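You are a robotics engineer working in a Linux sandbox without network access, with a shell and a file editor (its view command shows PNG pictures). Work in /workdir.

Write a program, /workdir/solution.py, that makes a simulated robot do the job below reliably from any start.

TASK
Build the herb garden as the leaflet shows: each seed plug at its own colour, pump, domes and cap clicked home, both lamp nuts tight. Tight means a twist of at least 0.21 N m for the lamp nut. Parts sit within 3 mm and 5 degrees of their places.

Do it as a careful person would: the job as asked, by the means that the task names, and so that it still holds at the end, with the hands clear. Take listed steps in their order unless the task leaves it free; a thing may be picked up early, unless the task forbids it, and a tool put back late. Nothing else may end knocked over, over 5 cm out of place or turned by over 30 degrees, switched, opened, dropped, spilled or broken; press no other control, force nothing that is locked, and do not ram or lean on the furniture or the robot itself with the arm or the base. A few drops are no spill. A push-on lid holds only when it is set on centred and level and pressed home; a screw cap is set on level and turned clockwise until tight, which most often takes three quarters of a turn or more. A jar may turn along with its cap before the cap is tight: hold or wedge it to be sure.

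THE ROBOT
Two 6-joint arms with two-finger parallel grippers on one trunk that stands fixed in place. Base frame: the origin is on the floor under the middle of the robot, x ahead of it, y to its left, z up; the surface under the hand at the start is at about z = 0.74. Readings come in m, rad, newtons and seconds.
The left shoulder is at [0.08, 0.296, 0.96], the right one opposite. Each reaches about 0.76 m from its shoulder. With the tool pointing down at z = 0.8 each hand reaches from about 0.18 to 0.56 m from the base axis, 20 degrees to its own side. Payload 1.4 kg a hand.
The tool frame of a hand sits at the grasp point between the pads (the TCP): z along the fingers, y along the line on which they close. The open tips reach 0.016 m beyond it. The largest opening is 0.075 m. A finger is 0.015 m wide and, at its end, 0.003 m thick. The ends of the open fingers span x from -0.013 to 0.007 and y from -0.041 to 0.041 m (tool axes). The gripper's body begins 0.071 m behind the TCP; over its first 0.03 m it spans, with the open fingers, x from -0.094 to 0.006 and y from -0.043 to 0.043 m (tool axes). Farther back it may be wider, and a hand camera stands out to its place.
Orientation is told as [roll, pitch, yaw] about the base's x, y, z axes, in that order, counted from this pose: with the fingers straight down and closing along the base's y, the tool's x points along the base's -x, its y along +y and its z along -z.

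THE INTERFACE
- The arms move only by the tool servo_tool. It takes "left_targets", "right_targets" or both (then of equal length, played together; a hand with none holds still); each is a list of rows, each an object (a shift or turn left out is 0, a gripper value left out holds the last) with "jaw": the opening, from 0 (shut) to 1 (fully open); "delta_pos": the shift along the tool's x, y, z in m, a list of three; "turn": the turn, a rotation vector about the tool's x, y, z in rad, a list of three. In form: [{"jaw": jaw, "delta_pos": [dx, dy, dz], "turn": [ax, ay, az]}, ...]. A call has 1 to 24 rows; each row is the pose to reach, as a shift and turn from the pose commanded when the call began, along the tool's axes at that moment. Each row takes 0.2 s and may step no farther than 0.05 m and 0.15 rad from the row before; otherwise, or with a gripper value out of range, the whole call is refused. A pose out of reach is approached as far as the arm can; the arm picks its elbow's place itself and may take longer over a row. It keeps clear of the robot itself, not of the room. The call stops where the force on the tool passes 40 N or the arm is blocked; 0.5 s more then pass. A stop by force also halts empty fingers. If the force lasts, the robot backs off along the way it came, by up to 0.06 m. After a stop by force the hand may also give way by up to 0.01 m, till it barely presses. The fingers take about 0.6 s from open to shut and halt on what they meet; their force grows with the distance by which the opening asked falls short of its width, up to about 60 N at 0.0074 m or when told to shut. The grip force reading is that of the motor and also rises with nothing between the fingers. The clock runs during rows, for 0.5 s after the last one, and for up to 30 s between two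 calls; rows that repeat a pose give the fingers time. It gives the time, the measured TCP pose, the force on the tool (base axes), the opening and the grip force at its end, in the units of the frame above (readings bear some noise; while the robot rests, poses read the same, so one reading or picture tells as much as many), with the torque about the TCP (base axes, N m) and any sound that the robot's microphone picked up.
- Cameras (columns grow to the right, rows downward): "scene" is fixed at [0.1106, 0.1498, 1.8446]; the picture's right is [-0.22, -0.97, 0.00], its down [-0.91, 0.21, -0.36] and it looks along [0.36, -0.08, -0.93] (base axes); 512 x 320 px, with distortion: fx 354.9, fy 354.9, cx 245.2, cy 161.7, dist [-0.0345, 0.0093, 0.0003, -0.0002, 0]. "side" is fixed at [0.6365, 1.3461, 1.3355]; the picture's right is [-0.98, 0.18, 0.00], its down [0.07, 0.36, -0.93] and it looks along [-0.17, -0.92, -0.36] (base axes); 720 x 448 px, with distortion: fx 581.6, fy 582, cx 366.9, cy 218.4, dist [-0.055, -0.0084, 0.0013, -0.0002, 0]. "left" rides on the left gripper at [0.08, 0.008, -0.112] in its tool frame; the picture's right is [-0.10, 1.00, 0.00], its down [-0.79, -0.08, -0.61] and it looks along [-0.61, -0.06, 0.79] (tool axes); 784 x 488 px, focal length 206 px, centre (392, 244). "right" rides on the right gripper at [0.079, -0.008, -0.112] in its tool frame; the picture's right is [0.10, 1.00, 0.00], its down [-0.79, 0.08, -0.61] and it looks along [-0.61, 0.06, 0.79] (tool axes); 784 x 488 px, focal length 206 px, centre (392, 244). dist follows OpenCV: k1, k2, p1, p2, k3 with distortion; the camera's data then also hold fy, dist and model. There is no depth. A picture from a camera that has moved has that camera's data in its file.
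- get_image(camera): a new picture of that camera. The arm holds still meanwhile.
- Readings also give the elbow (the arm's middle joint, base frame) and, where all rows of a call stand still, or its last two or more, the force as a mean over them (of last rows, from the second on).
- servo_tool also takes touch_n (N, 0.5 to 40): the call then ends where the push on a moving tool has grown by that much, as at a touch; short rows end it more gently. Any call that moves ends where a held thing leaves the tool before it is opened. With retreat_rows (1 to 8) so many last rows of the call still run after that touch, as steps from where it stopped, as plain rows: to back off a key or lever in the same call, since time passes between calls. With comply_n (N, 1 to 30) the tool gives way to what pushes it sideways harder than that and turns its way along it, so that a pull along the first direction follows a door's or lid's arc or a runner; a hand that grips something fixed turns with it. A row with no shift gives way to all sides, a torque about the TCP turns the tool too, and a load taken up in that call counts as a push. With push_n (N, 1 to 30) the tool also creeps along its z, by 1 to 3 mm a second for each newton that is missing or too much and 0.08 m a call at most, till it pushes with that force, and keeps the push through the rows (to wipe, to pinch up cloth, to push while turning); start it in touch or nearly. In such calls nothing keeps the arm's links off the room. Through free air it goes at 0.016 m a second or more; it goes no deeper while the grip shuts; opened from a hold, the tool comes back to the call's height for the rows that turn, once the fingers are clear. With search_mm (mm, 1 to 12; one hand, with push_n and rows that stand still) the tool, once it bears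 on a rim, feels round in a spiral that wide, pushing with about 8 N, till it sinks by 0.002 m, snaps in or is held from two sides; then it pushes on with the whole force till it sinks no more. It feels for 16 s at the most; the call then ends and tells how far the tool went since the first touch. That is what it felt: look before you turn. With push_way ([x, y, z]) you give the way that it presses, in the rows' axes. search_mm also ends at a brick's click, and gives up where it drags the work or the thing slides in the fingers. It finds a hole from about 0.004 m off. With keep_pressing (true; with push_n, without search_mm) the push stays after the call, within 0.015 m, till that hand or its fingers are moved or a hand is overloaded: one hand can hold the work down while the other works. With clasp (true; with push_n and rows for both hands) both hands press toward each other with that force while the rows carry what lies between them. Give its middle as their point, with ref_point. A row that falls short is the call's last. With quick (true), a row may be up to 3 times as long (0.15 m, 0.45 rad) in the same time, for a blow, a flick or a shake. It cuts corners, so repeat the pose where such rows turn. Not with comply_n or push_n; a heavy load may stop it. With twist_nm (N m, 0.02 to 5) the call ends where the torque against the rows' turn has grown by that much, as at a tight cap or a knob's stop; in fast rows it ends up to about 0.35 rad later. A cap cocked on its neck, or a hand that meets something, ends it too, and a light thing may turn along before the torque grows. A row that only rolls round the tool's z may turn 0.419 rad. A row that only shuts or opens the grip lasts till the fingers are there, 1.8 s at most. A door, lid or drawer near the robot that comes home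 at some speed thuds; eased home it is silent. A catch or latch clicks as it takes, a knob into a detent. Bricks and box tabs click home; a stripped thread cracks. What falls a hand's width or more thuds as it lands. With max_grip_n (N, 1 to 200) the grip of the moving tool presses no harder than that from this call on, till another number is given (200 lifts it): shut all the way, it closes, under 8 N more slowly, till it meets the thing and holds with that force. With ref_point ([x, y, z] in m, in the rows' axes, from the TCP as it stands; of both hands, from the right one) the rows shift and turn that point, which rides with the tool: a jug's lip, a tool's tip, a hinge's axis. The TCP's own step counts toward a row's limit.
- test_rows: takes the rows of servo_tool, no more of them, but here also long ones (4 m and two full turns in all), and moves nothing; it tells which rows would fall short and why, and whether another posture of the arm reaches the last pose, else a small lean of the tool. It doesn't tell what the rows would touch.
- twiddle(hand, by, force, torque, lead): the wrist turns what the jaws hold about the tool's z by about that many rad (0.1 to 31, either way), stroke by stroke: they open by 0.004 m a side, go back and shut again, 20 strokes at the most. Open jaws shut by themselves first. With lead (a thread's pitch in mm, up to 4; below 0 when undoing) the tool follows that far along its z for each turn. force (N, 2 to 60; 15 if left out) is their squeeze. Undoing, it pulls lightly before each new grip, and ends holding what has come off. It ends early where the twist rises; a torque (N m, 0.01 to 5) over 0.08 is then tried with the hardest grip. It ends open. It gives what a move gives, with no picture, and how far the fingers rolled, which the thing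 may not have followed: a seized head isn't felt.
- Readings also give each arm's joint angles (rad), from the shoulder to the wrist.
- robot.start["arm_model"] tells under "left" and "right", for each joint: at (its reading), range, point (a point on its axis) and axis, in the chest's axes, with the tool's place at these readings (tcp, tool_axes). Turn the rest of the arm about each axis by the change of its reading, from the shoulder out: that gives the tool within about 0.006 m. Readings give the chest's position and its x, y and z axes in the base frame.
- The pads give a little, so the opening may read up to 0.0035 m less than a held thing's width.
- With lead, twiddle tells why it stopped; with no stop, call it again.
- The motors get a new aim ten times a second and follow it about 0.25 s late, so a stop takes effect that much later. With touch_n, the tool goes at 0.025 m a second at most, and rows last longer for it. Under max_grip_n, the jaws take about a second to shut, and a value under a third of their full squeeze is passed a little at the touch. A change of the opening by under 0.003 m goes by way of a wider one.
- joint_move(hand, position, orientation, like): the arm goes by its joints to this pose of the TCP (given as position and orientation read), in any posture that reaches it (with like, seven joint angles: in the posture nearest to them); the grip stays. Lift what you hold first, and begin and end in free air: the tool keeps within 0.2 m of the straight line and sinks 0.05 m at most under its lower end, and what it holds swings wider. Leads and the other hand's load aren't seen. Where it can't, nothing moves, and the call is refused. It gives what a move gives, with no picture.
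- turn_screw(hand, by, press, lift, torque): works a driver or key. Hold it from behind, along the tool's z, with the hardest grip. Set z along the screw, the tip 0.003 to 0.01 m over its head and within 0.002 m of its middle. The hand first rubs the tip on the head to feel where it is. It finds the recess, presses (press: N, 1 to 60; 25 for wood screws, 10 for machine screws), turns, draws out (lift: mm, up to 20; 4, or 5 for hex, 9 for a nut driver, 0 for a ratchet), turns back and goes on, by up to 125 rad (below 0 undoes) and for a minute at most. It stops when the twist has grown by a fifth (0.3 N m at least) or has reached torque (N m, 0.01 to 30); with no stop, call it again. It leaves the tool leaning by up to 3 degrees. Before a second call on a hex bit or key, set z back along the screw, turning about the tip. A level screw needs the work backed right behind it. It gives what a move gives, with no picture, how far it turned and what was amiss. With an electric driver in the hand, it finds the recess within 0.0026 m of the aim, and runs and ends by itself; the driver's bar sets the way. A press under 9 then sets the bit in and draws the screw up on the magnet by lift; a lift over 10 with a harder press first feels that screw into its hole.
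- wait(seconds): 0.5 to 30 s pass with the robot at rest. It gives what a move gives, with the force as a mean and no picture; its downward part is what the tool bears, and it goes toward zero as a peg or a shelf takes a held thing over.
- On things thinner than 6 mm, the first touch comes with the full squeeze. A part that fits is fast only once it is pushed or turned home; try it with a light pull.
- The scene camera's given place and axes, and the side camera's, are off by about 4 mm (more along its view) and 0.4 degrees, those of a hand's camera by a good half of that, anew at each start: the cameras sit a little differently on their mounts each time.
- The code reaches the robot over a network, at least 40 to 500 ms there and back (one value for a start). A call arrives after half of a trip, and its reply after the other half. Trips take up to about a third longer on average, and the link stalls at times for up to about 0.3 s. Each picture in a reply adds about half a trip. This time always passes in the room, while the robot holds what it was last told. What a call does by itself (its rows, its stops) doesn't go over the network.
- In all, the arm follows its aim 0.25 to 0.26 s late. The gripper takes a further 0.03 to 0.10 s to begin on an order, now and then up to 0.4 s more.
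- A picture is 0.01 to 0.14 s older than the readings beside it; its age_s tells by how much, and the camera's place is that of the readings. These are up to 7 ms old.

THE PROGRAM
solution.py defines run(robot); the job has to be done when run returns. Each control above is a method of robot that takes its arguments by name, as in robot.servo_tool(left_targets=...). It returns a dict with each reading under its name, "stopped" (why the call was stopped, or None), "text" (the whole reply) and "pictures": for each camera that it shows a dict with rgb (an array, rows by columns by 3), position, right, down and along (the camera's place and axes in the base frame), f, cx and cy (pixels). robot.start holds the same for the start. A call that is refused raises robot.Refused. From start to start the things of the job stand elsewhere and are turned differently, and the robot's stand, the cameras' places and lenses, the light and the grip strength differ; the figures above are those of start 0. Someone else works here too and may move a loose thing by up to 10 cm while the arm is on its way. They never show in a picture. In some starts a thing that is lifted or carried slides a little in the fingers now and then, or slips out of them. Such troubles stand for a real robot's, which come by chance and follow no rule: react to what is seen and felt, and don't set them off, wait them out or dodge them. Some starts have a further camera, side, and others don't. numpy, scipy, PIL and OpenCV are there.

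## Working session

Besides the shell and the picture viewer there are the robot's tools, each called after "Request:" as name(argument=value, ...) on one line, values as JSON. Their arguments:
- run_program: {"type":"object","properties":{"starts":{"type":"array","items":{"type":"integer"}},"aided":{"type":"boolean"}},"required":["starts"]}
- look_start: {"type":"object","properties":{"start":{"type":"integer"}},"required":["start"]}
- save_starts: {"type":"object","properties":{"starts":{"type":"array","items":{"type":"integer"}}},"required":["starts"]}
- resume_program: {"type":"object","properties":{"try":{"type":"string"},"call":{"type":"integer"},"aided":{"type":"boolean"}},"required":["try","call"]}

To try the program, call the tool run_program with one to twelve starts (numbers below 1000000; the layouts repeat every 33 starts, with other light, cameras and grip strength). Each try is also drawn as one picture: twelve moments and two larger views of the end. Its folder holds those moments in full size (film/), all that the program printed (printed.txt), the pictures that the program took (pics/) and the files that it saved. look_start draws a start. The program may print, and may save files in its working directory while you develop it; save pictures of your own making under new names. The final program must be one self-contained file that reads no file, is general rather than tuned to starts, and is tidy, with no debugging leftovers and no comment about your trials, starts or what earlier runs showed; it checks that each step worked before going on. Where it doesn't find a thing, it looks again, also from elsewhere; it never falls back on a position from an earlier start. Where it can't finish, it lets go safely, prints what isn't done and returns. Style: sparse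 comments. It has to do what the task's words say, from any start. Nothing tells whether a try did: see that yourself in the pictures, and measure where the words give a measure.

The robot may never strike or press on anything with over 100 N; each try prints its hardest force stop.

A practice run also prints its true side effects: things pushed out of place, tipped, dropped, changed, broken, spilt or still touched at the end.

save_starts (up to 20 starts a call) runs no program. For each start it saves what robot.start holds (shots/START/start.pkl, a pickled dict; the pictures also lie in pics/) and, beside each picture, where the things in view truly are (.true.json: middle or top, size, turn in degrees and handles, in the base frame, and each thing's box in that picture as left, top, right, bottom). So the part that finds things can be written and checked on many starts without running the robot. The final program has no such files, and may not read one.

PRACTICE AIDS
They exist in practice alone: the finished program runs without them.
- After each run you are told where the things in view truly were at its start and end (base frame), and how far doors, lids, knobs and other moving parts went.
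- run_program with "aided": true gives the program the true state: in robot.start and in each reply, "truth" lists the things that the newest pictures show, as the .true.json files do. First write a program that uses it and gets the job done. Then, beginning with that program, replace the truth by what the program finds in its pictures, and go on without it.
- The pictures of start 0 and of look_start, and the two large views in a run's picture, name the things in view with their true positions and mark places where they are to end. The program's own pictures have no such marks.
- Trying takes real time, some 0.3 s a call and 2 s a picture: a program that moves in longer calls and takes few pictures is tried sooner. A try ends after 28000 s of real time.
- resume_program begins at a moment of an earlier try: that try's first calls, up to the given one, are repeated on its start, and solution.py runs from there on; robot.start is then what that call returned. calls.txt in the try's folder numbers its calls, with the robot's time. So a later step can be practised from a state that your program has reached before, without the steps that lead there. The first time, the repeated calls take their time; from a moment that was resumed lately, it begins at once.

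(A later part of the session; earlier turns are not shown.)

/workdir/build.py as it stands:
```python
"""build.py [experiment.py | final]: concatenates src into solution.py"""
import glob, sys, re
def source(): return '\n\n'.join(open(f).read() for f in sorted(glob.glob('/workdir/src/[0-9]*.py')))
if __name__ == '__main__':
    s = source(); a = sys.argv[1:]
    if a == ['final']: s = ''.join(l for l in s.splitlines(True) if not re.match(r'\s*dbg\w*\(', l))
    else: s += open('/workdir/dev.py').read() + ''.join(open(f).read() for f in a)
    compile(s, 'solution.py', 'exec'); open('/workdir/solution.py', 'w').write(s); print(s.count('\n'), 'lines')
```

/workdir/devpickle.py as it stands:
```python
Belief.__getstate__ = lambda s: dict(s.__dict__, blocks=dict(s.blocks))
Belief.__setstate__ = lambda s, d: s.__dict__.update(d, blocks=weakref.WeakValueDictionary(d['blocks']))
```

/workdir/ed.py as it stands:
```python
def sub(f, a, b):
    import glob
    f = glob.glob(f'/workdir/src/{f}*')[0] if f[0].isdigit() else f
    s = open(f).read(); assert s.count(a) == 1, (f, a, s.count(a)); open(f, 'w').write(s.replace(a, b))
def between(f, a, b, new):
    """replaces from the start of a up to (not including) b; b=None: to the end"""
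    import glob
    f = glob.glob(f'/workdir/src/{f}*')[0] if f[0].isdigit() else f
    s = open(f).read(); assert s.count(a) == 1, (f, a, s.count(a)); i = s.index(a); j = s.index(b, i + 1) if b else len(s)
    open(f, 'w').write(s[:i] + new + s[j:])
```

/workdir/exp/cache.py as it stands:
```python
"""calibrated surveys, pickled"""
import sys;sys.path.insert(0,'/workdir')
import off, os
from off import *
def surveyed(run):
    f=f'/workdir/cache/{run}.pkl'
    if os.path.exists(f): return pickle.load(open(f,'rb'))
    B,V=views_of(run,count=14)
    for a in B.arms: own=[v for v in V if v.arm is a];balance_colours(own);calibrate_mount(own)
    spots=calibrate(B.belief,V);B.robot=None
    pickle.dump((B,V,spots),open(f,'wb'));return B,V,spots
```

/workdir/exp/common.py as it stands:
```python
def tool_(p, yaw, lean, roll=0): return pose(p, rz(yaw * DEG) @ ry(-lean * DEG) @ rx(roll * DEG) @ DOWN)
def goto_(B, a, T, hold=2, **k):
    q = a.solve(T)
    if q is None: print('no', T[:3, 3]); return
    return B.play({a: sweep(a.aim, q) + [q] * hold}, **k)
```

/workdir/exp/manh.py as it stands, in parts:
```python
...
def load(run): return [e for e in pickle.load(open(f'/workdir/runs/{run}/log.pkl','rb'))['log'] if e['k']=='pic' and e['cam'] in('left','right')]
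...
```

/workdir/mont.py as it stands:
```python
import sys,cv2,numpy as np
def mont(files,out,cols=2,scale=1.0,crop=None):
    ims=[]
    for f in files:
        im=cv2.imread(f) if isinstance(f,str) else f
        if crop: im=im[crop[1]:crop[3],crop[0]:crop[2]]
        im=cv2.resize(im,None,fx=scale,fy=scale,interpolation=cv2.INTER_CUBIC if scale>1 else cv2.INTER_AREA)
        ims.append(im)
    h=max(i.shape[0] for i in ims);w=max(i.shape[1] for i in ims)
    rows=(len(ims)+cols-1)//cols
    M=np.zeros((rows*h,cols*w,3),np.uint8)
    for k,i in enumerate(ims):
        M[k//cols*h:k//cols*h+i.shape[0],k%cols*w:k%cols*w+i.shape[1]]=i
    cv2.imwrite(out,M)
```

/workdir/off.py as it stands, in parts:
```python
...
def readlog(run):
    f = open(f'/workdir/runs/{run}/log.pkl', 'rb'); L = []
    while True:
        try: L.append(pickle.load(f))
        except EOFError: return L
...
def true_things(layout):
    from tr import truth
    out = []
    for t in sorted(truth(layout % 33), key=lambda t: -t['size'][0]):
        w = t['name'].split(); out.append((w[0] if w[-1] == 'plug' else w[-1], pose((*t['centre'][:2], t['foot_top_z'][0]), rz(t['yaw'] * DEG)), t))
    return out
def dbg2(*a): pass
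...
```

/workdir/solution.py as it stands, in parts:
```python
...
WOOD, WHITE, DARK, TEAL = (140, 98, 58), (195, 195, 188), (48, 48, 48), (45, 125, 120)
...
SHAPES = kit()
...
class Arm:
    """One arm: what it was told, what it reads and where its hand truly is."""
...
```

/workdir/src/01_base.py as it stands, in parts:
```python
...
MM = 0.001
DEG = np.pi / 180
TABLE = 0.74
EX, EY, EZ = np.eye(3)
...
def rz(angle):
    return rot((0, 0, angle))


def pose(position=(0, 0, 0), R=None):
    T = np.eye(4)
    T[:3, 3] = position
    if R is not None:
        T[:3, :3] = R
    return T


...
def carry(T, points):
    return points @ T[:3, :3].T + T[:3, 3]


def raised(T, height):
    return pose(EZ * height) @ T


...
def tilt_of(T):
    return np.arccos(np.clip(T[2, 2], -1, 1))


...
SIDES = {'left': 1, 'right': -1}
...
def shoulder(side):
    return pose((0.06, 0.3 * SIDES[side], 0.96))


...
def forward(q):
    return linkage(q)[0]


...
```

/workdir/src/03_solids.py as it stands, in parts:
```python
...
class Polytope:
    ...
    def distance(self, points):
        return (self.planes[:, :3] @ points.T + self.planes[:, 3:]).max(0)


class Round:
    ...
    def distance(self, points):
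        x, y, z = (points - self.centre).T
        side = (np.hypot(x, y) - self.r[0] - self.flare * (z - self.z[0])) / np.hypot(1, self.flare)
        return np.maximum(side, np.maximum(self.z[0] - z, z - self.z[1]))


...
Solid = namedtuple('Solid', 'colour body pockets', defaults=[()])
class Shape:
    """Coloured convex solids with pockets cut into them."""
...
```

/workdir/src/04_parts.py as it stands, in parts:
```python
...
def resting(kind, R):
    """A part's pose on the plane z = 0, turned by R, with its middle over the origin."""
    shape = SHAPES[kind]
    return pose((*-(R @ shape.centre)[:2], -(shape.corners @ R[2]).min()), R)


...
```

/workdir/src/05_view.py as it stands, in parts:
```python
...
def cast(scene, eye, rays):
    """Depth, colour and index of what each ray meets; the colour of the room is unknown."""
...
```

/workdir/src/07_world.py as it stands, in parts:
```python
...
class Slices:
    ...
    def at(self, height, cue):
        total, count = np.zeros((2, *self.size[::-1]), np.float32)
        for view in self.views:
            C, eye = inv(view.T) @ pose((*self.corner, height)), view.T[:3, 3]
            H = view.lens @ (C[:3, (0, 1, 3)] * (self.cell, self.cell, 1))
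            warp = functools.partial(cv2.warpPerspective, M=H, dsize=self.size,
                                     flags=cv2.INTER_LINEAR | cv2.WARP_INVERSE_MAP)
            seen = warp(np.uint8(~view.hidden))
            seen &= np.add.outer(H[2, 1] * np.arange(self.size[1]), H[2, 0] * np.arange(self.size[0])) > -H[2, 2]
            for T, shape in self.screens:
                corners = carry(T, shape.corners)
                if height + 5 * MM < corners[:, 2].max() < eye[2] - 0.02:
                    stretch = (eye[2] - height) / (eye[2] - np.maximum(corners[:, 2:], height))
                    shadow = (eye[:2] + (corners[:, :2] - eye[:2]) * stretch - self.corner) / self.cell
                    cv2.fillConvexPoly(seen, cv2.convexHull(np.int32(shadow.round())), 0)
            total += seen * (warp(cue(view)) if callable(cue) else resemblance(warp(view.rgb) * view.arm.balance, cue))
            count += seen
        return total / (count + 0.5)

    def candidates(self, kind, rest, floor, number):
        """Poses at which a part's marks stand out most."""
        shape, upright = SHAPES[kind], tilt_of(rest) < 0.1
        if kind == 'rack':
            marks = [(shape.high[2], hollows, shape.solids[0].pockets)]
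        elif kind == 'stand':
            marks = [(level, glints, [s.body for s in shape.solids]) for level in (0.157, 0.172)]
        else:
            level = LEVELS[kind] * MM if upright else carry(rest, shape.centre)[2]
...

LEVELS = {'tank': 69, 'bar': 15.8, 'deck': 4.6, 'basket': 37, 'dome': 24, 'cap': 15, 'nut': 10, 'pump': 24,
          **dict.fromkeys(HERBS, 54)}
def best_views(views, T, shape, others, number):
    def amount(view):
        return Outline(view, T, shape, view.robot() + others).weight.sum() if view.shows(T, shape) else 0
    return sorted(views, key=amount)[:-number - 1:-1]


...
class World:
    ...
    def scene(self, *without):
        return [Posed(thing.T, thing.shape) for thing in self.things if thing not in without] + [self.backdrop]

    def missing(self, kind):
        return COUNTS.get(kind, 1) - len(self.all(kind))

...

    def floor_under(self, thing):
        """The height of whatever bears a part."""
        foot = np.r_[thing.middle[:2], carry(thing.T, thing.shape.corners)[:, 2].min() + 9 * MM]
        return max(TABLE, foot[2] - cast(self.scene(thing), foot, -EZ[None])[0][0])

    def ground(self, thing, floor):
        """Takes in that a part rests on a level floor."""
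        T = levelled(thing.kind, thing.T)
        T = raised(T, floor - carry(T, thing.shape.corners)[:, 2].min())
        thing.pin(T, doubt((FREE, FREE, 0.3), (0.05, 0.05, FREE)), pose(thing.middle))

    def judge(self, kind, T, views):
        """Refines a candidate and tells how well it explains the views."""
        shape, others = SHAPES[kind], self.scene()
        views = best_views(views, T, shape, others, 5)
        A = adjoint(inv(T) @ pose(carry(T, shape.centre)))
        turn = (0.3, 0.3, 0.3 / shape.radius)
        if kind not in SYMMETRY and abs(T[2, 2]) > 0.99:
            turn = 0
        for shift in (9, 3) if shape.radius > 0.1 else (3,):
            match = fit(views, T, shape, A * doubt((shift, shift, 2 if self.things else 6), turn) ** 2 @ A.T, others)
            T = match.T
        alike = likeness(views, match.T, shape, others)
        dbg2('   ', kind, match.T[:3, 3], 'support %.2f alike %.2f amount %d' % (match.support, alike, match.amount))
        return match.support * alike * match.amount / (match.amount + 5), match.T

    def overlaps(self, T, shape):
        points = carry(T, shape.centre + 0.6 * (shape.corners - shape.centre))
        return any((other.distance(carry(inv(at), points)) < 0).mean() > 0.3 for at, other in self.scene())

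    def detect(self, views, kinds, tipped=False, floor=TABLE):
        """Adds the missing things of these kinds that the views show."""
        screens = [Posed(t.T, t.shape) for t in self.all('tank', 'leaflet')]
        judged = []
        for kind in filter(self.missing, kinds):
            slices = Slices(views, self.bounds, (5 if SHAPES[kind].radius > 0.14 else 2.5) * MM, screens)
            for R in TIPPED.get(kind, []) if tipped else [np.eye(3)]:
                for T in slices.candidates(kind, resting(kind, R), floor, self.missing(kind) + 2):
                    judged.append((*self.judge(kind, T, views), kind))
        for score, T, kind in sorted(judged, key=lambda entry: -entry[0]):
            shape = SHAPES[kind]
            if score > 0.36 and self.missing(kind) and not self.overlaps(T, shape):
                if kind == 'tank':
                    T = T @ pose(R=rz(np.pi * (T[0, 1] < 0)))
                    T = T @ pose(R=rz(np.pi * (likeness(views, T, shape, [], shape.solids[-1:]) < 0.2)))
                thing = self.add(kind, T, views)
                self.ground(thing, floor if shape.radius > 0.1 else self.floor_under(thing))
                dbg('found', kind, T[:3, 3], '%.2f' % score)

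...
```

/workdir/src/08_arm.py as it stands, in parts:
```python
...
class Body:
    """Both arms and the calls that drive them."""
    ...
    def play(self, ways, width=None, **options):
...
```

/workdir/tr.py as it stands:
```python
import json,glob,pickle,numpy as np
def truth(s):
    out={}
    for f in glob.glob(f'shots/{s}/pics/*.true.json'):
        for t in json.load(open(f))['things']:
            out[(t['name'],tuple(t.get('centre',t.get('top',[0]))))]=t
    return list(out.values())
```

View /workdir/v/a.png

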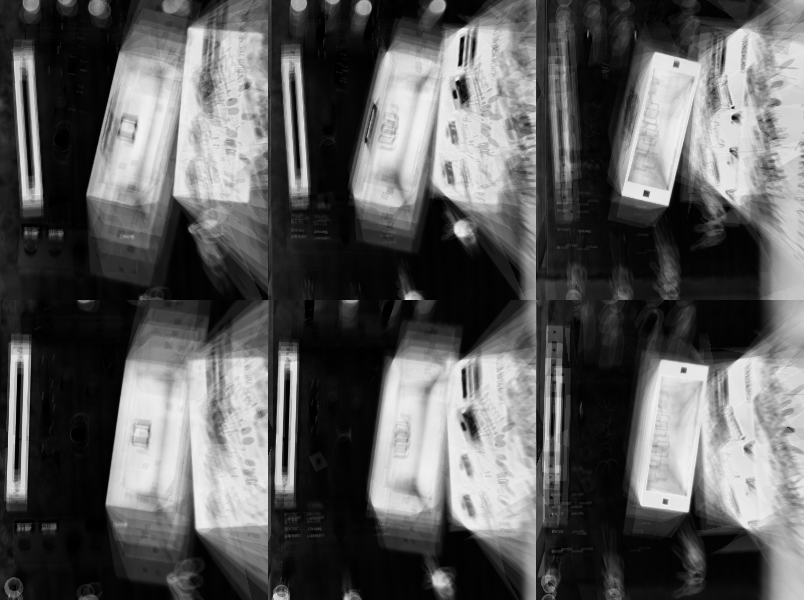

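```bash
cd /workdir && python - <<'EOF'
from ed import *
between('07',"    def candidates(","LEVELS = ",'''    def candidates(self, kind, rest, floor):
        """Poses at which a part's marks stand out, the likeliest first."""
        shape = SHAPES[kind]
        if kind == 'rack':
            marks = [(0.019, hollows, [Solid(WOOD, pocket) for pocket in shape.solids[0].pockets])]
        elif kind == 'stand':
            marks = [(level, glints, shape.solids) for level in (0.157, 0.172)]
        else:
            level = LEVELS[kind] * MM if tilt_of(rest) < 0.1 else carry(rest, shape.centre)[2]
            marks = [(level, colour, [s for s in shape.solids if s.colour == colour])
                     for colour in dict.fromkeys(s.colour for s in shape.solids)]
        period = SYMMETRY.get(kind, 1) if abs(rest[2, 2]) > 0.99 else 360
        yaws = np.arange(0, period * DEG, 2 * self.cell / shape.radius)
        half = int((shape.radius + 0.015) / self.cell)
        y, x = np.mgrid[-half:half + 1, -half:half + 1] * self.cell
        scores = np.zeros((len(yaws), *self.size[::-1]), np.float32)
        for level, cue, solids in marks:
            points = carry(inv(rest), np.c_[x.ravel(), y.ravel(), np.full(x.size, level)])
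            inside = Shape(*solids).distance(points).reshape(x.shape) < 0
            if inside.any():
                gap = self.cell * (cv2.distanceTransform(np.uint8(~inside), cv2.DIST_L2, 5) - 0.5)
                around = (gap > 3 * MM) & (gap < 14 * MM)
                picture = self.at(floor + level, cue)
                kernel = np.float32(inside / inside.sum() - around / around.sum())
                for score, yaw in zip(scores, yaws):
                    turned = cv2.warpAffine(kernel, cv2.getRotationMatrix2D((half, half), -yaw / DEG, 1), kernel.shape)
                    score += cv2.filter2D(picture, -1, turned)
        best = scores.max(0)
        while best.max() > 0.1:
            row, column = np.unravel_index(best.argmax(), best.shape)
            place = self.corner + np.array([column, row]) * self.cell
            dbg2(kind, place, best.max())
            yield pose((*place, floor), rz(yaws[scores[:, row, column].argmax()])) @ rest
            cv2.circle(best, (int(column), int(row)), int(0.022 / self.cell), 0, -1)


''')
sub('07',"""                for T in slices.candidates(kind, resting(kind, R), floor, self.missing(kind) + 2):
                    judged.append((*self.judge(kind, T, views), kind))
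""","""                free = (T for T in slices.candidates(kind, resting(kind, R), floor) if self.has_room(T, SHAPES[kind]))
                for T in itertools.islice(free, self.missing(kind) + (12 if kind == 'stand' else 4)):
                    judged.append((*self.judge(kind, T, views), kind))
                    if sum(score > 0.55 and k == kind for score, _, k in judged) >= self.missing(kind):
                        break
""")
sub('07',"if score > 0.36 and self.missing(kind) and not self.overlaps(T, shape):","if score > (0.45 if kind == 'stand' else 0.33) and self.missing(kind) and self.has_room(T, shape):")
between('07',"    def overlaps","    def detect",'''    def has_room(self, T, shape):
        points = carry(T, shape.centre + 0.6 * (shape.corners - shape.centre))
        for thing in self.things:
            local = carry(inv(thing.T), points)
            behind = (local[:, 0] > 0) & (np.abs(local[:, 1]) < thing.shape.high[1] + 0.01)
            if (behind if thing.kind == 'leaflet' else thing.shape.distance(local) < 0).mean() > 0.3:
                return False
        return True

''')
sub('07',"return total / (count + 0.5)","return total / (count + 1)")
EOF
python exp/det.py 012_start4 012_start10 013_start{0,1,3,8,21} 2>&1 | cut -c1-250 | grep -E '^ *stand|scale|missing|Error'
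```

```text
012_start4 3661 t 0.0 7.8 missing ['stand'] bar.80 deck.70 tank.74 rack.50 stan.67 dome.83 dome.83 dome.68 nut.66 cap.66 dill.64 pump.63 nut.61 dome.61 bask.60 bask.52 bask.49 bask.47 thym.47 chiv.43 basi.42
  scale 0.9964 rms [0.6 0.4 0.9] [('basil', [1.7, -2.4, -5.4], 0), ('thyme', [0.6, 0.1, -4.8], 0), ('chive', [1.0, -0.9, -5.1], 0)]
012_start10 3363 t 0.0 7.5 missing ['stand'] bar.70 deck.66 tank.77 rack.49 stan.63 dome.86 dome.86 dome.83 dome.81 pump.64 nut.64 nut.64 basi.64 chiv.62 thym.61 dill.59 bask.59 bask.58 bask.57 bask.56 cap.54
  scale 0.9948 rms [0.5 0.5 0.5] []
013_start0 2032 t 0.0 7.7 missing ['stand'] bar.79 deck.70 tank.78 rack.58 stan.69 dome.87 dome.86 dome.84 dome.84 cap.71 pump.71 thym.68 nut.66 basi.64 bask.64 nut.62 chiv.61 bask.61 bask.60 bask.50 dill.54
  scale 0.9971 rms [0.3 0.3 0.4] []
013_start1 2176 t 0.0 7.6 missing ['stand'] bar.88 deck.67 tank.70 rack.57 stan.66 dome.83 dome.79 dome.79 cap.70 nut.65 nut.65 pump.64 basi.63 bask.61 dill.60 bask.56 bask.56 dome.54 chiv.53 bask.50 thym.60
  scale 0.9977 rms [0.2 0.4 0.4] []
013_start3 2145 t 0.0 7.9 missing ['stand'] bar.77 deck.67 tank.68 rack.61 stan.64 dome.88 dome.85 dome.84 dome.80 pump.67 cap.65 bask.62 thym.60 bask.59 bask.57 chiv.55 basi.55 bask.54 nut.52 nut.49 dill.54
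  scale 1.0002 rms [0.2 0.4 0.4] []
013_start8 3151 t 0.0 7.3 missing ['stand'] bar.75 deck.68 tank.73 rack.57 stan.60 dome.88 dome.86 dome.85 dill.64 pump.64 cap.63 nut.62 dome.62 thym.60 bask.58 bask.58 basi.56 bask.52 nut.50 bask.42 chiv.60
  scale 0.9993 rms [0.2 0.4 0.5] []
013_start21 3341 t 0.0 7.6 missing ['stand'] bar.83 deck.66 tank.75 rack.57 stan.61 dome.90 dome.90 dome.88 dome.73 pump.70 thym.68 nut.66 nut.66 cap.64 bask.60 bask.57 bask.56 chiv.52 bask.52 basi.36 dill.54
  scale 0.9969 rms [0.4 0.3 0.4] []
```

```bash
cd /workdir && python - <<'EOF'
from ed import *
between('07',"    def floor_under","    def ground",'''    def floor_under(self, point, *without):
        return max(TABLE, point[2] - cast(self.scene(*without), point, -EZ[None])[0][0])

''')
sub('07',"self.floor_under(thing))","self.floor_under(thing.middle, thing))")
sub('07',"""        views = best_views(views, T, shape, others, 5)
""","""        if shape.radius < 0.1:
            T = raised(T, self.floor_under(carry(T, shape.centre)) - carry(T, shape.corners)[:, 2].min())
        views = best_views(views, T, shape, others, 5)
""")
from tr import truth
import numpy as np
for s in range(33):
    t=truth(s);g=lambda n:[x for x in t if n in x['name']]
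    f=lambda x:'%.2f %5.2f %4d'%(*x['centre'][:2],x['yaw'])
    r=[x['centre'][1] for x in g('plug') if abs(x['foot_top_z'][0]-0.746)<0.002]
    print('%2d'%s,'tank',f(g('tank')[0]),'| bar',f(g('bar')[0]),'| deck',f(g('deck')[0]),'| rack %5.2f'%(np.mean(r) if r else 0),*['| lying '+f(x) for x in g('plug') if x['tilt']>20])
EOF
```

```text
 0 tank 0.56  0.07  -77 | bar 0.32  0.06  -94 | deck 0.44  0.37    3 | rack -0.17 | lying 0.66 -0.16   77
 1 tank 0.59 -0.00   98 | bar 0.29 -0.04  -89 | deck 0.42  0.26   -1 | rack  0.00 | lying 0.51 -0.20  163
 2 tank 0.51 -0.02  -90 | bar 0.29  0.00  -89 | deck 0.50  0.26    6 | rack -0.28
 3 tank 0.58  0.04 -100 | bar 0.29  0.02  -90 | deck 0.50  0.31   -6 | rack -0.23 | lying 0.65 -0.22 -104
 4 tank 0.55 -0.08  -97 | bar 0.30 -0.10  -90 | deck 0.45  0.20 -177 | rack -0.34
 5 tank 0.53 -0.01   98 | bar 0.29 -0.02  -93 | deck 0.43  0.26   -5 | rack -0.28
 6 tank 0.55 -0.02  -89 | bar 0.29  0.00  -87 | deck 0.47  0.26    2 | rack -0.25
 7 tank 0.59  0.04  -96 | bar 0.34  0.04   92 | deck 0.64  0.33  -13 | rack -0.24
 8 tank 0.53  0.01 -100 | bar 0.24  0.01  -91 | deck 0.38  0.29   -2 | rack -0.24 | lying 0.26 -0.28    0
 9 tank 0.53  0.05  -93 | bar 0.25  0.06  -83 | deck 0.39  0.38    3 | rack -0.17
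10 tank 0.55  0.04  -86 | bar 0.36  0.02   90 | deck 0.52  0.34   -8 | rack -0.24
11 tank 0.53 -0.05  -90 | bar 0.32 -0.04  -95 | deck 0.41  0.24    0 | rack -0.33
12 tank 0.49 -0.04  -96 | bar 0.24 -0.08  -93 | deck 0.40  0.21    0 | rack  0.00
13 tank 0.54 -0.03  -87 | bar 0.30 -0.04  -91 | deck 0.40  0.25    6 | rack -0.28
14 tank 0.59 -0.01  -94 | bar 0.36 -0.04  -92 | deck 0.48  0.27   -3 | rack -0.27
15 tank 0.56  0.13  -90 | bar 0.35  0.15   88 | deck 0.53  0.48   -6 | rack  0.00
16 tank 0.56  0.03  -84 | bar 0.29  0.04  -88 | deck 0.44  0.33    2 | rack -0.22
17 tank 0.64  0.00  -91 | bar 0.36  0.04  -82 | deck 0.63  0.32    7 | rack -0.28
18 tank 0.51  0.03  -90 | bar 0.32  0.04  -87 | deck 0.47  0.34   -1 | rack -0.23
19 tank 0.56  0.01  -89 | bar 0.34 -0.04  -94 | deck 0.48  0.29    1 | rack -0.28
20 tank 0.54  0.00   89 | bar 0.25  0.03  -91 | deck 0.50  0.28    6 | rack -0.23
21 tank 0.54 -0.02 -100 | bar 0.32 -0.03  -90 | deck 0.44  0.26    0 | rack -0.28 | lying 0.60 -0.21 -145
22 tank 0.58 -0.04   89 | bar 0.30 -0.09  -89 | deck 0.43  0.26   -1 | rack -0.33
23 tank 0.53 -0.02  -88 | bar 0.30 -0.03  -91 | deck 0.44  0.30 -171 | rack -0.27
24 tank 0.59  0.09  -92 | bar 0.34  0.06   87 | deck 0.49  0.35    4 | rack -0.17
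25 tank 0.59 -0.05  -92 | bar 0.34 -0.03  -93 | deck 0.75  0.30    2 | rack -0.33
26 tank 0.53 -0.04  -90 | bar 0.28 -0.04  -90 | deck 0.49  0.32    1 | rack -0.29
27 tank 0.64 -0.08   86 | bar 0.34 -0.10  -90 | deck 0.55  0.24    3 | rack -0.32
28 tank 0.55  0.08  -94 | bar 0.35  0.10  -90 | deck 0.50  0.36    2 | rack -0.16
29 tank 0.51  0.01  -91 | bar 0.29  0.04  -91 | deck 0.51  0.35  -21 | rack -0.23
30 tank 0.51  0.00  -91 | bar 0.30 -0.00  -88 | deck 0.46  0.26    2 | rack -0.28
31 tank 0.56 -0.05   95 | bar 0.29 -0.07  -90 | deck 0.45  0.22   -2 | rack -0.33
32 tank 0.52  0.06  -90 | bar 0.29  0.01  -93 | deck 0.45  0.38   -4 | rack -0.23
```

```bash
cd /workdir
python - <<'EOF'
import sys;sys.path.insert(0,'/workdir')
from off import *
L=readlog('013_start0')
for n,k,r in L[24:27]:
    if n=='servo_tool': print(r['text']);print(list(r));break
EOF
```

```text
time_s: 24.5
left_position: [0.5265, 0.3019, 1.1855]
left_orientation: [-0.007, -1.082, 0.019]
left_contact_force: [0.1, 0.6, -3.2]
left_wrist_torque: [-0.01, 0.14, 0.04]
left_width: 0.0749
left_gripper_force: 0.1
left_joint angles: [-0.002, 0.115, 0.0, 1.225, 0.719, 1.578, 0.009]
left_elbow: [0.1114, 0.3019, 1.223]
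right_position: [0.5253, -0.2986, 1.187]
right_orientation: [0.002, -1.088, 0.007]
right_contact_force: [0.5, -0.4, -1.4]
right_wrist_torque: [-0.03, 0.11, 0.05]
right_width: 0.075
right_gripper_force: 0.0
right_joint angles: [0.0, 0.108, 0.0, 1.229, 0.717, 1.564, -0.003]
right_elbow: [0.1087, -0.3007, 1.2207]
left joints allow a turn about the tool's z of: [2.094, -2.094]
right joints allow a turn about the tool's z of: [2.094, -2.094]
chest position: [-0.0001, -0.0001, 0.96]
chest axes: [[1.0, 0.0, 0.0001], [0.0, 1.0, 0.0], [-0.0001, 0.0, 1.0]]
['stopped', 'text', 'time_s', 'left_position', 'left_orientation', 'left_contact_force', 'left_wrist_torque', 'left_width', 'left_gripper_force', 'left_joint angles', 'left_elbow', 'right_position', 'right_orientation', 'right_contact_force', 'right_wrist_torque', 'right_width', 'right_gripper_force', 'right_joint angles', 'right_elbow', "left joints allow a turn about the tool's z of", "right joints allow a turn about the tool's z of", 'chest position', 'chest axes', 'pictures']
```

```bash
cd /workdir && cat > exp/e3.py <<'EOF'
def main(robot):
    B = Body(robot); L, R = B.arms; out = []
    goto_(B, L, tool_((0.42, 0.2, 0.93), -10, 10)); goto_(B, R, tool_((0.45, -0.15, 0.95), 20, 28))
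    def rec(j, k):
        for a in B.arms: v = B.picture(a); out.append((a.side, j, k, a.aim.copy(), a.q.copy(), cv2.cvtColor(v.rgb, cv2.COLOR_RGB2GRAY), a.camera.local, v.hidden))
    for j in (0, 1, 2, 3, 4, 5):
        e = np.eye(6)[j]; F = Arm.FRICTION[j]
        B.play({a: [a.q - 0.05 * e] * 2 + [a.q - 0.02 * e, a.q, a.q + F * e, a.q + F * e] for a in B.arms}); rec(j, 0)
        q = {a: a.q for a in B.arms}
        for k, d in enumerate([0, -0.7 * F, -F, -F - 0.002, -F - 0.004, -F - 0.007, -F - 0.011, -F - 0.018]):
            B.play({a: [q[a] + d * e] for a in B.arms}); rec(j, k + 1)
    pickle.dump(out, open('out.pkl', 'wb'))
EOF
python build.py exp/common.py exp/e3.py
cat > exp/a3.py <<'EOF'
import sys;sys.path.insert(0,'/workdir')
from off import *
for run in sys.argv[1:]:
  O=pickle.load(open(f'runs/{run}/out.pkl','rb'))
  for j in range(6):
    for side in SIDES:
        E=[o for o in O if o[0]==side and o[1]==j];q0=E[0][4];g0=E[0][5];C=lambda q:shoulder(side)@forward(q)@E[0][6]
        p0=cv2.goodFeaturesToTrack(g0,300,0.02,6,mask=cv2.erode(np.uint8(~E[0][7]),np.ones((21,21))))
        r=np.c_[(p0[:,0]-[391.5,243.5])/206,np.ones(len(p0))]@C(q0)[:3,:3].T;X=C(q0)[:3,3]+r*((0.77-C(q0)[2,3])/r[:,2:]);ok=(r[:,2]<0)&(abs(X[:,0]-.5)<.25)&(abs(X[:,1])<.55)
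        Y=carry(inv(C(q0+np.eye(6)[j]*0.001)),X);d=Y[:,:2]/Y[:,2:]*206+[391.5,243.5]-p0[:,0];s=''
        for o in E:
            p=cv2.calcOpticalFlowPyrLK(g0,o[5],p0,None)[0];t=np.median((((p-p0)[:,0]*d).sum(1)/(d*d).sum(1))[ok])
            s+='|%3.0f %5.1f %5.1f'%(1000*(o[3]-q0)[j],1000*(o[4]-q0)[j],t)
        print(j+1,side[0],s)
EOF
```

```text
1194 lines
```

Request:
run_program(starts=[4,10])

```text
start 4: the program ran to its end; ended at 61 s after 166 calls; force stops 0; side effects: none; picture: runs/014_start4/film.png
truly, at the start (base frame, m): garden tank middle [0.55, -0.076, 0.775], turned -97.0 degrees; pod deck middle [0.453, 0.197, 0.751], turned -177.0 degrees; pod basket middle [0.297, 0.434, 0.764], turned 41.0 degrees; basil seed plug middle [0.402, -0.341, 0.776], turned -89.0 degrees; pod basket middle [0.432, 0.299, 0.764], turned 73.0 degrees; thyme seed plug middle [0.462, -0.34, 0.776], turned -89.0 degrees; pod basket middle [0.435, 0.41, 0.764], turned 28.0 degrees; dill seed plug middle [0.671, -0.337, 0.77], turned 117.0 degrees; pod basket middle [0.751, 0.292, 0.764], turned -14.0 degrees; chive seed plug middle [0.342, -0.342, 0.776], turned -89.0 degrees; lamp bar middle [0.305, -0.095, 0.748], turned -90.0 degrees; lamp post middle [0.491, -0.514, 0.835], turned -84.0 degrees; lamp post middle [0.575, -0.504, 0.835], turned -84.0 degrees; water pump middle [0.403, 0.016, 0.758], turned -96.0 degrees; pod dome middle [0.339, -0.557, 0.758], turned 165.0 degrees; pod dome middle [0.409, -0.408, 0.758], turned -90.0 degrees
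truly, at the end (base frame, m): garden tank middle [0.55, -0.076, 0.775], turned -97.0 degrees; pod deck middle [0.453, 0.197, 0.751], turned -177.0 degrees; pod basket middle [0.297, 0.434, 0.764], turned 41.0 degrees; basil seed plug middle [0.402, -0.341, 0.776], turned -89.0 degrees; pod basket middle [0.432, 0.299, 0.764], turned 73.0 degrees; thyme seed plug middle [0.462, -0.34, 0.776], turned -89.0 degrees; pod basket middle [0.435, 0.41, 0.764], turned 28.0 degrees; dill seed plug middle [0.671, -0.337, 0.77], turned 117.0 degrees; pod basket middle [0.751, 0.292, 0.764], turned -14.0 degrees; chive seed plug middle [0.342, -0.342, 0.776], turned -89.0 degrees; lamp bar middle [0.305, -0.095, 0.748], turned -90.0 degrees; lamp post middle [0.491, -0.514, 0.835], turned -84.0 degrees; lamp post middle [0.575, -0.504, 0.835], turned -84.0 degrees; water pump middle [0.403, 0.016, 0.758], turned -96.0 degrees; pod dome middle [0.339, -0.557, 0.758], turned 165.0 degrees; pod dome middle [0.409, -0.408, 0.758], turned -90.0 degrees

start 10: the program ran to its end; ended at 62 s after 166 calls; force stops 0; side effects: none; picture: runs/014_start10/film.png
truly, at the start (base frame, m): garden tank middle [0.547, 0.045, 0.775], turned -86.0 degrees; pod deck middle [0.52, 0.337, 0.751], turned -8.0 degrees; pod basket middle [0.578, 0.532, 0.764], turned -51.0 degrees; basil seed plug middle [0.478, -0.178, 0.77], turned 129.0 degrees; pod basket middle [0.38, 0.51, 0.764], turned -70.0 degrees; thyme seed plug middle [0.545, -0.231, 0.776], turned -88.0 degrees; pod basket middle [0.498, 0.464, 0.764], turned 171.0 degrees; dill seed plug middle [0.674, -0.088, 0.77], turned 8.0 degrees; pod basket middle [0.734, 0.425, 0.764], turned -160.0 degrees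; chive seed plug middle [0.379, -0.24, 0.776], turned 63.0 degrees; lamp bar middle [0.358, 0.02, 0.748], turned 90.0 degrees; lamp post middle [0.431, -0.413, 0.835], turned -97.0 degrees; lamp post middle [0.514, -0.424, 0.835], turned -97.0 degrees; water pump middle [0.429, 0.163, 0.758], turned -67.0 degrees; pod dome middle [0.405, -0.331, 0.758], turned -105.0 degrees; pod dome middle [0.489, -0.34, 0.758], turned 84.0 degrees
truly, at the end (base frame, m): garden tank middle [0.547, 0.045, 0.775], turned -86.0 degrees; pod deck middle [0.52, 0.337, 0.751], turned -8.0 degrees; pod basket middle [0.578, 0.532, 0.764], turned -51.0 degrees; basil seed plug middle [0.478, -0.178, 0.77], turned 129.0 degrees; pod basket middle [0.38, 0.51, 0.764], turned -70.0 degrees; thyme seed plug middle [0.545, -0.231, 0.776], turned -88.0 degrees; pod basket middle [0.498, 0.464, 0.764], turned 171.0 degrees; dill seed plug middle [0.674, -0.088, 0.77], turned 8.0 degrees; pod basket middle [0.734, 0.425, 0.764], turned -160.0 degrees; chive seed plug middle [0.379, -0.24, 0.776], turned 63.0 degrees; lamp bar middle [0.358, 0.02, 0.748], turned 90.0 degrees; lamp post middle [0.431, -0.413, 0.835], turned -97.0 degrees; lamp post middle [0.514, -0.424, 0.835], turned -97.0 degrees; water pump middle [0.429, 0.163, 0.758], turned -67.0 degrees; pod dome middle [0.405, -0.331, 0.758], turned -105.0 degrees; pod dome middle [0.489, -0.34, 0.758], turned 84.0 degrees
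```

```bash
cd /workdir && python exp/a3.py 014_start4 014_start10
```

```text
1 l |  6   0.0   0.0|  0  -1.9   0.1| -4  -3.9   0.1| -5  -5.8   0.1| -7  -6.0   0.1| -9  -6.1  -0.0|-12  -7.1  -0.2|-16  -7.1  -0.4|-23 -17.8  -9.1
1 r |  5   0.0   0.0|  0  -0.3   0.1| -4  -3.9   0.0| -5  -4.1   0.1| -7  -4.4   0.0| -9  -5.3  -0.0|-12  -5.2  -0.1|-16 -10.9  -4.5|-23 -16.2 -11.1
2 l | 13   0.0   0.0|  0  -1.7  -0.0|-13  -1.7  -0.0|-18  -1.8  -0.1|-20  -1.8   0.0|-22  -1.8  -0.0|-25  -2.7  -0.2|-29  -2.6  -0.2|-36 -10.1  -8.8
2 r | 17   0.0   0.0|  0  -0.3   0.1|-13  -1.5   0.0|-18  -1.6  -0.0|-20  -1.6  -0.1|-22  -1.7  -0.3|-25  -1.8  -0.5|-29  -5.2  -7.0|-36 -12.1  -9.8
3 l |  8   0.0   0.0|  0   0.0   0.1| -9   0.0   0.0|-14  -3.2  -3.9|-16  -3.3  -4.2|-18  -8.4 -10.1|-20 -10.1 -10.2|-24 -14.4 -15.1|-32 -20.2 -20.2
3 r | 17   0.0   0.0|  0   3.0   1.5| -9   1.9  -0.6|-14   0.1  -0.9|-16   0.0  -1.2|-18  -0.1  -1.6|-20  -0.2  -2.0|-24 -12.2 -14.4|-32 -12.2 -14.8
4 l | 13   0.0   0.0|  0   1.8   1.1| -8   1.8   1.1|-11   1.7   1.0|-13   1.6   0.9|-15  -7.4  -7.3|-18  -7.5  -7.8|-22  -9.2  -7.9|-29 -14.3 -14.6
4 r | 11   0.0   0.0|  0  -0.0   0.4| -8   0.1   0.5|-11   0.0   0.5|-13   0.0   0.4|-15  -0.1   0.3|-18  -0.1   0.2|-22  -5.0  -4.4|-29  -7.0  -6.9
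5 l | 16   0.0   0.0|  0  -1.0   0.2| -8  -2.9   0.2|-12  -2.9   0.2|-14  -2.9   0.2|-16  -2.9   0.1|-18  -8.0  -6.0|-22  -9.9  -6.5|-30 -15.0 -12.2
5 r |  9   0.0   0.0|  0  -2.0   0.3| -8  -3.0   0.2|-12  -3.1   0.3|-14  -3.0   0.2|-16  -3.0   0.1|-18  -9.1  -5.0|-22  -8.9  -5.2|-30 -21.1 -17.9
6 l | 10   0.0   0.0|  0   0.0   0.8| -8   0.0   0.8|-11   0.0   0.7|-13  -0.0   0.7|-15  -5.0  -4.5|-18  -7.0  -5.4|-22  -7.0  -5.3|-29 -15.0 -13.7
6 r | 10   0.0   0.0|  0   0.0   0.1| -8  -0.0   0.1|-11  -0.0   0.1|-13  -0.0   0.1|-15  -1.0  -0.0|-18  -8.0  -7.7|-22  -8.0  -8.0|-29 -19.0 -18.4
1 l |  2   0.0   0.0|  0  -0.8   0.1| -4  -2.7   0.2| -5  -2.7   0.1| -7  -4.6   0.2| -9  -4.8   0.1|-12  -6.5   0.0|-16  -7.8  -1.9|-23 -16.8 -10.5
1 r |  7   0.0   0.0|  0  -1.8   0.2| -4  -2.9   0.2| -5  -3.0   0.2| -7  -5.0   0.1| -9  -6.6   0.1|-12  -6.6  -0.1|-16  -8.8  -2.0|-23 -16.9 -11.0
2 l | 22   0.0   0.0|  0  -0.2   0.2|-13  -1.1  -0.0|-18  -1.2  -0.1|-20  -1.3  -0.3|-22  -1.4  -0.6|-25  -1.5  -0.7|-29  -6.3  -5.1|-36 -13.5 -12.0
2 r | 13   0.0   0.0|  0  -1.7   0.1|-13  -1.9   0.0|-18  -1.9  -0.1|-20  -2.0  -0.2|-22  -2.9  -0.3|-25  -2.8  -0.3|-29  -3.1  -0.5|-36 -10.0  -8.7
3 l |  7   0.0   0.0|  0   0.0   0.1| -9  -0.1  -0.0|-14  -1.7  -0.2|-16  -2.0  -1.5|-18  -3.7  -1.6|-20  -3.7  -1.9|-24  -8.7  -7.0|-32 -19.7 -18.2
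3 r |  7   0.0   0.0|  0  -0.0   0.1| -9  -0.1   0.1|-14  -1.7  -0.0|-16  -1.8  -0.3|-18  -8.7  -7.2|-20  -8.8  -7.4|-24 -13.8 -13.8|-32 -20.7 -19.3
4 l | 11   0.0   0.0|  0   0.0   0.4| -8   0.0   0.4|-11  -0.1   0.4|-13  -0.1   0.2|-15  -6.1  -5.1|-18  -7.3  -6.8|-22  -7.3  -6.9|-29 -12.9 -12.0
4 r | 14   0.0   0.0|  0  -0.1   0.0| -8   0.1  -0.0|-11  -0.1  -0.1|-13  -0.1  -0.0|-15  -0.2  -0.1|-18  -0.2  -0.2|-22  -5.8  -5.2|-29  -8.8  -9.3
5 l | 13   0.0   0.0|  0  -2.1   0.2| -8  -3.2   0.2|-12  -3.0   0.2|-14  -3.1  -0.0|-15  -5.0  -0.3|-18 -12.2  -7.7|-22 -14.1  -9.0|-30 -21.0 -16.4
5 r | 13   0.0   0.0|  0  -0.1   0.3| -8  -2.1   0.3|-12  -2.1   0.2|-14  -2.2   0.1|-16  -2.2   0.2|-19  -7.0  -4.0|-22  -7.1  -4.4|-30 -18.1 -15.2
6 l | 15   0.0   0.0|  0  -0.0   0.3| -8  -0.0   0.3|-11  -0.0   0.3|-13  -2.0   0.3|-15  -5.0  -4.7|-18  -7.0  -5.5|-22  -7.0  -5.6|-29 -14.0 -12.7
6 r | 12   0.0   0.0|  0  -2.0   0.3| -8  -2.0   0.2|-11  -2.0   0.3|-13  -2.0   0.2|-15  -2.0  -0.1|-18  -4.0  -1.0|-22  -4.0  -1.1|-29 -13.0 -11.0
```

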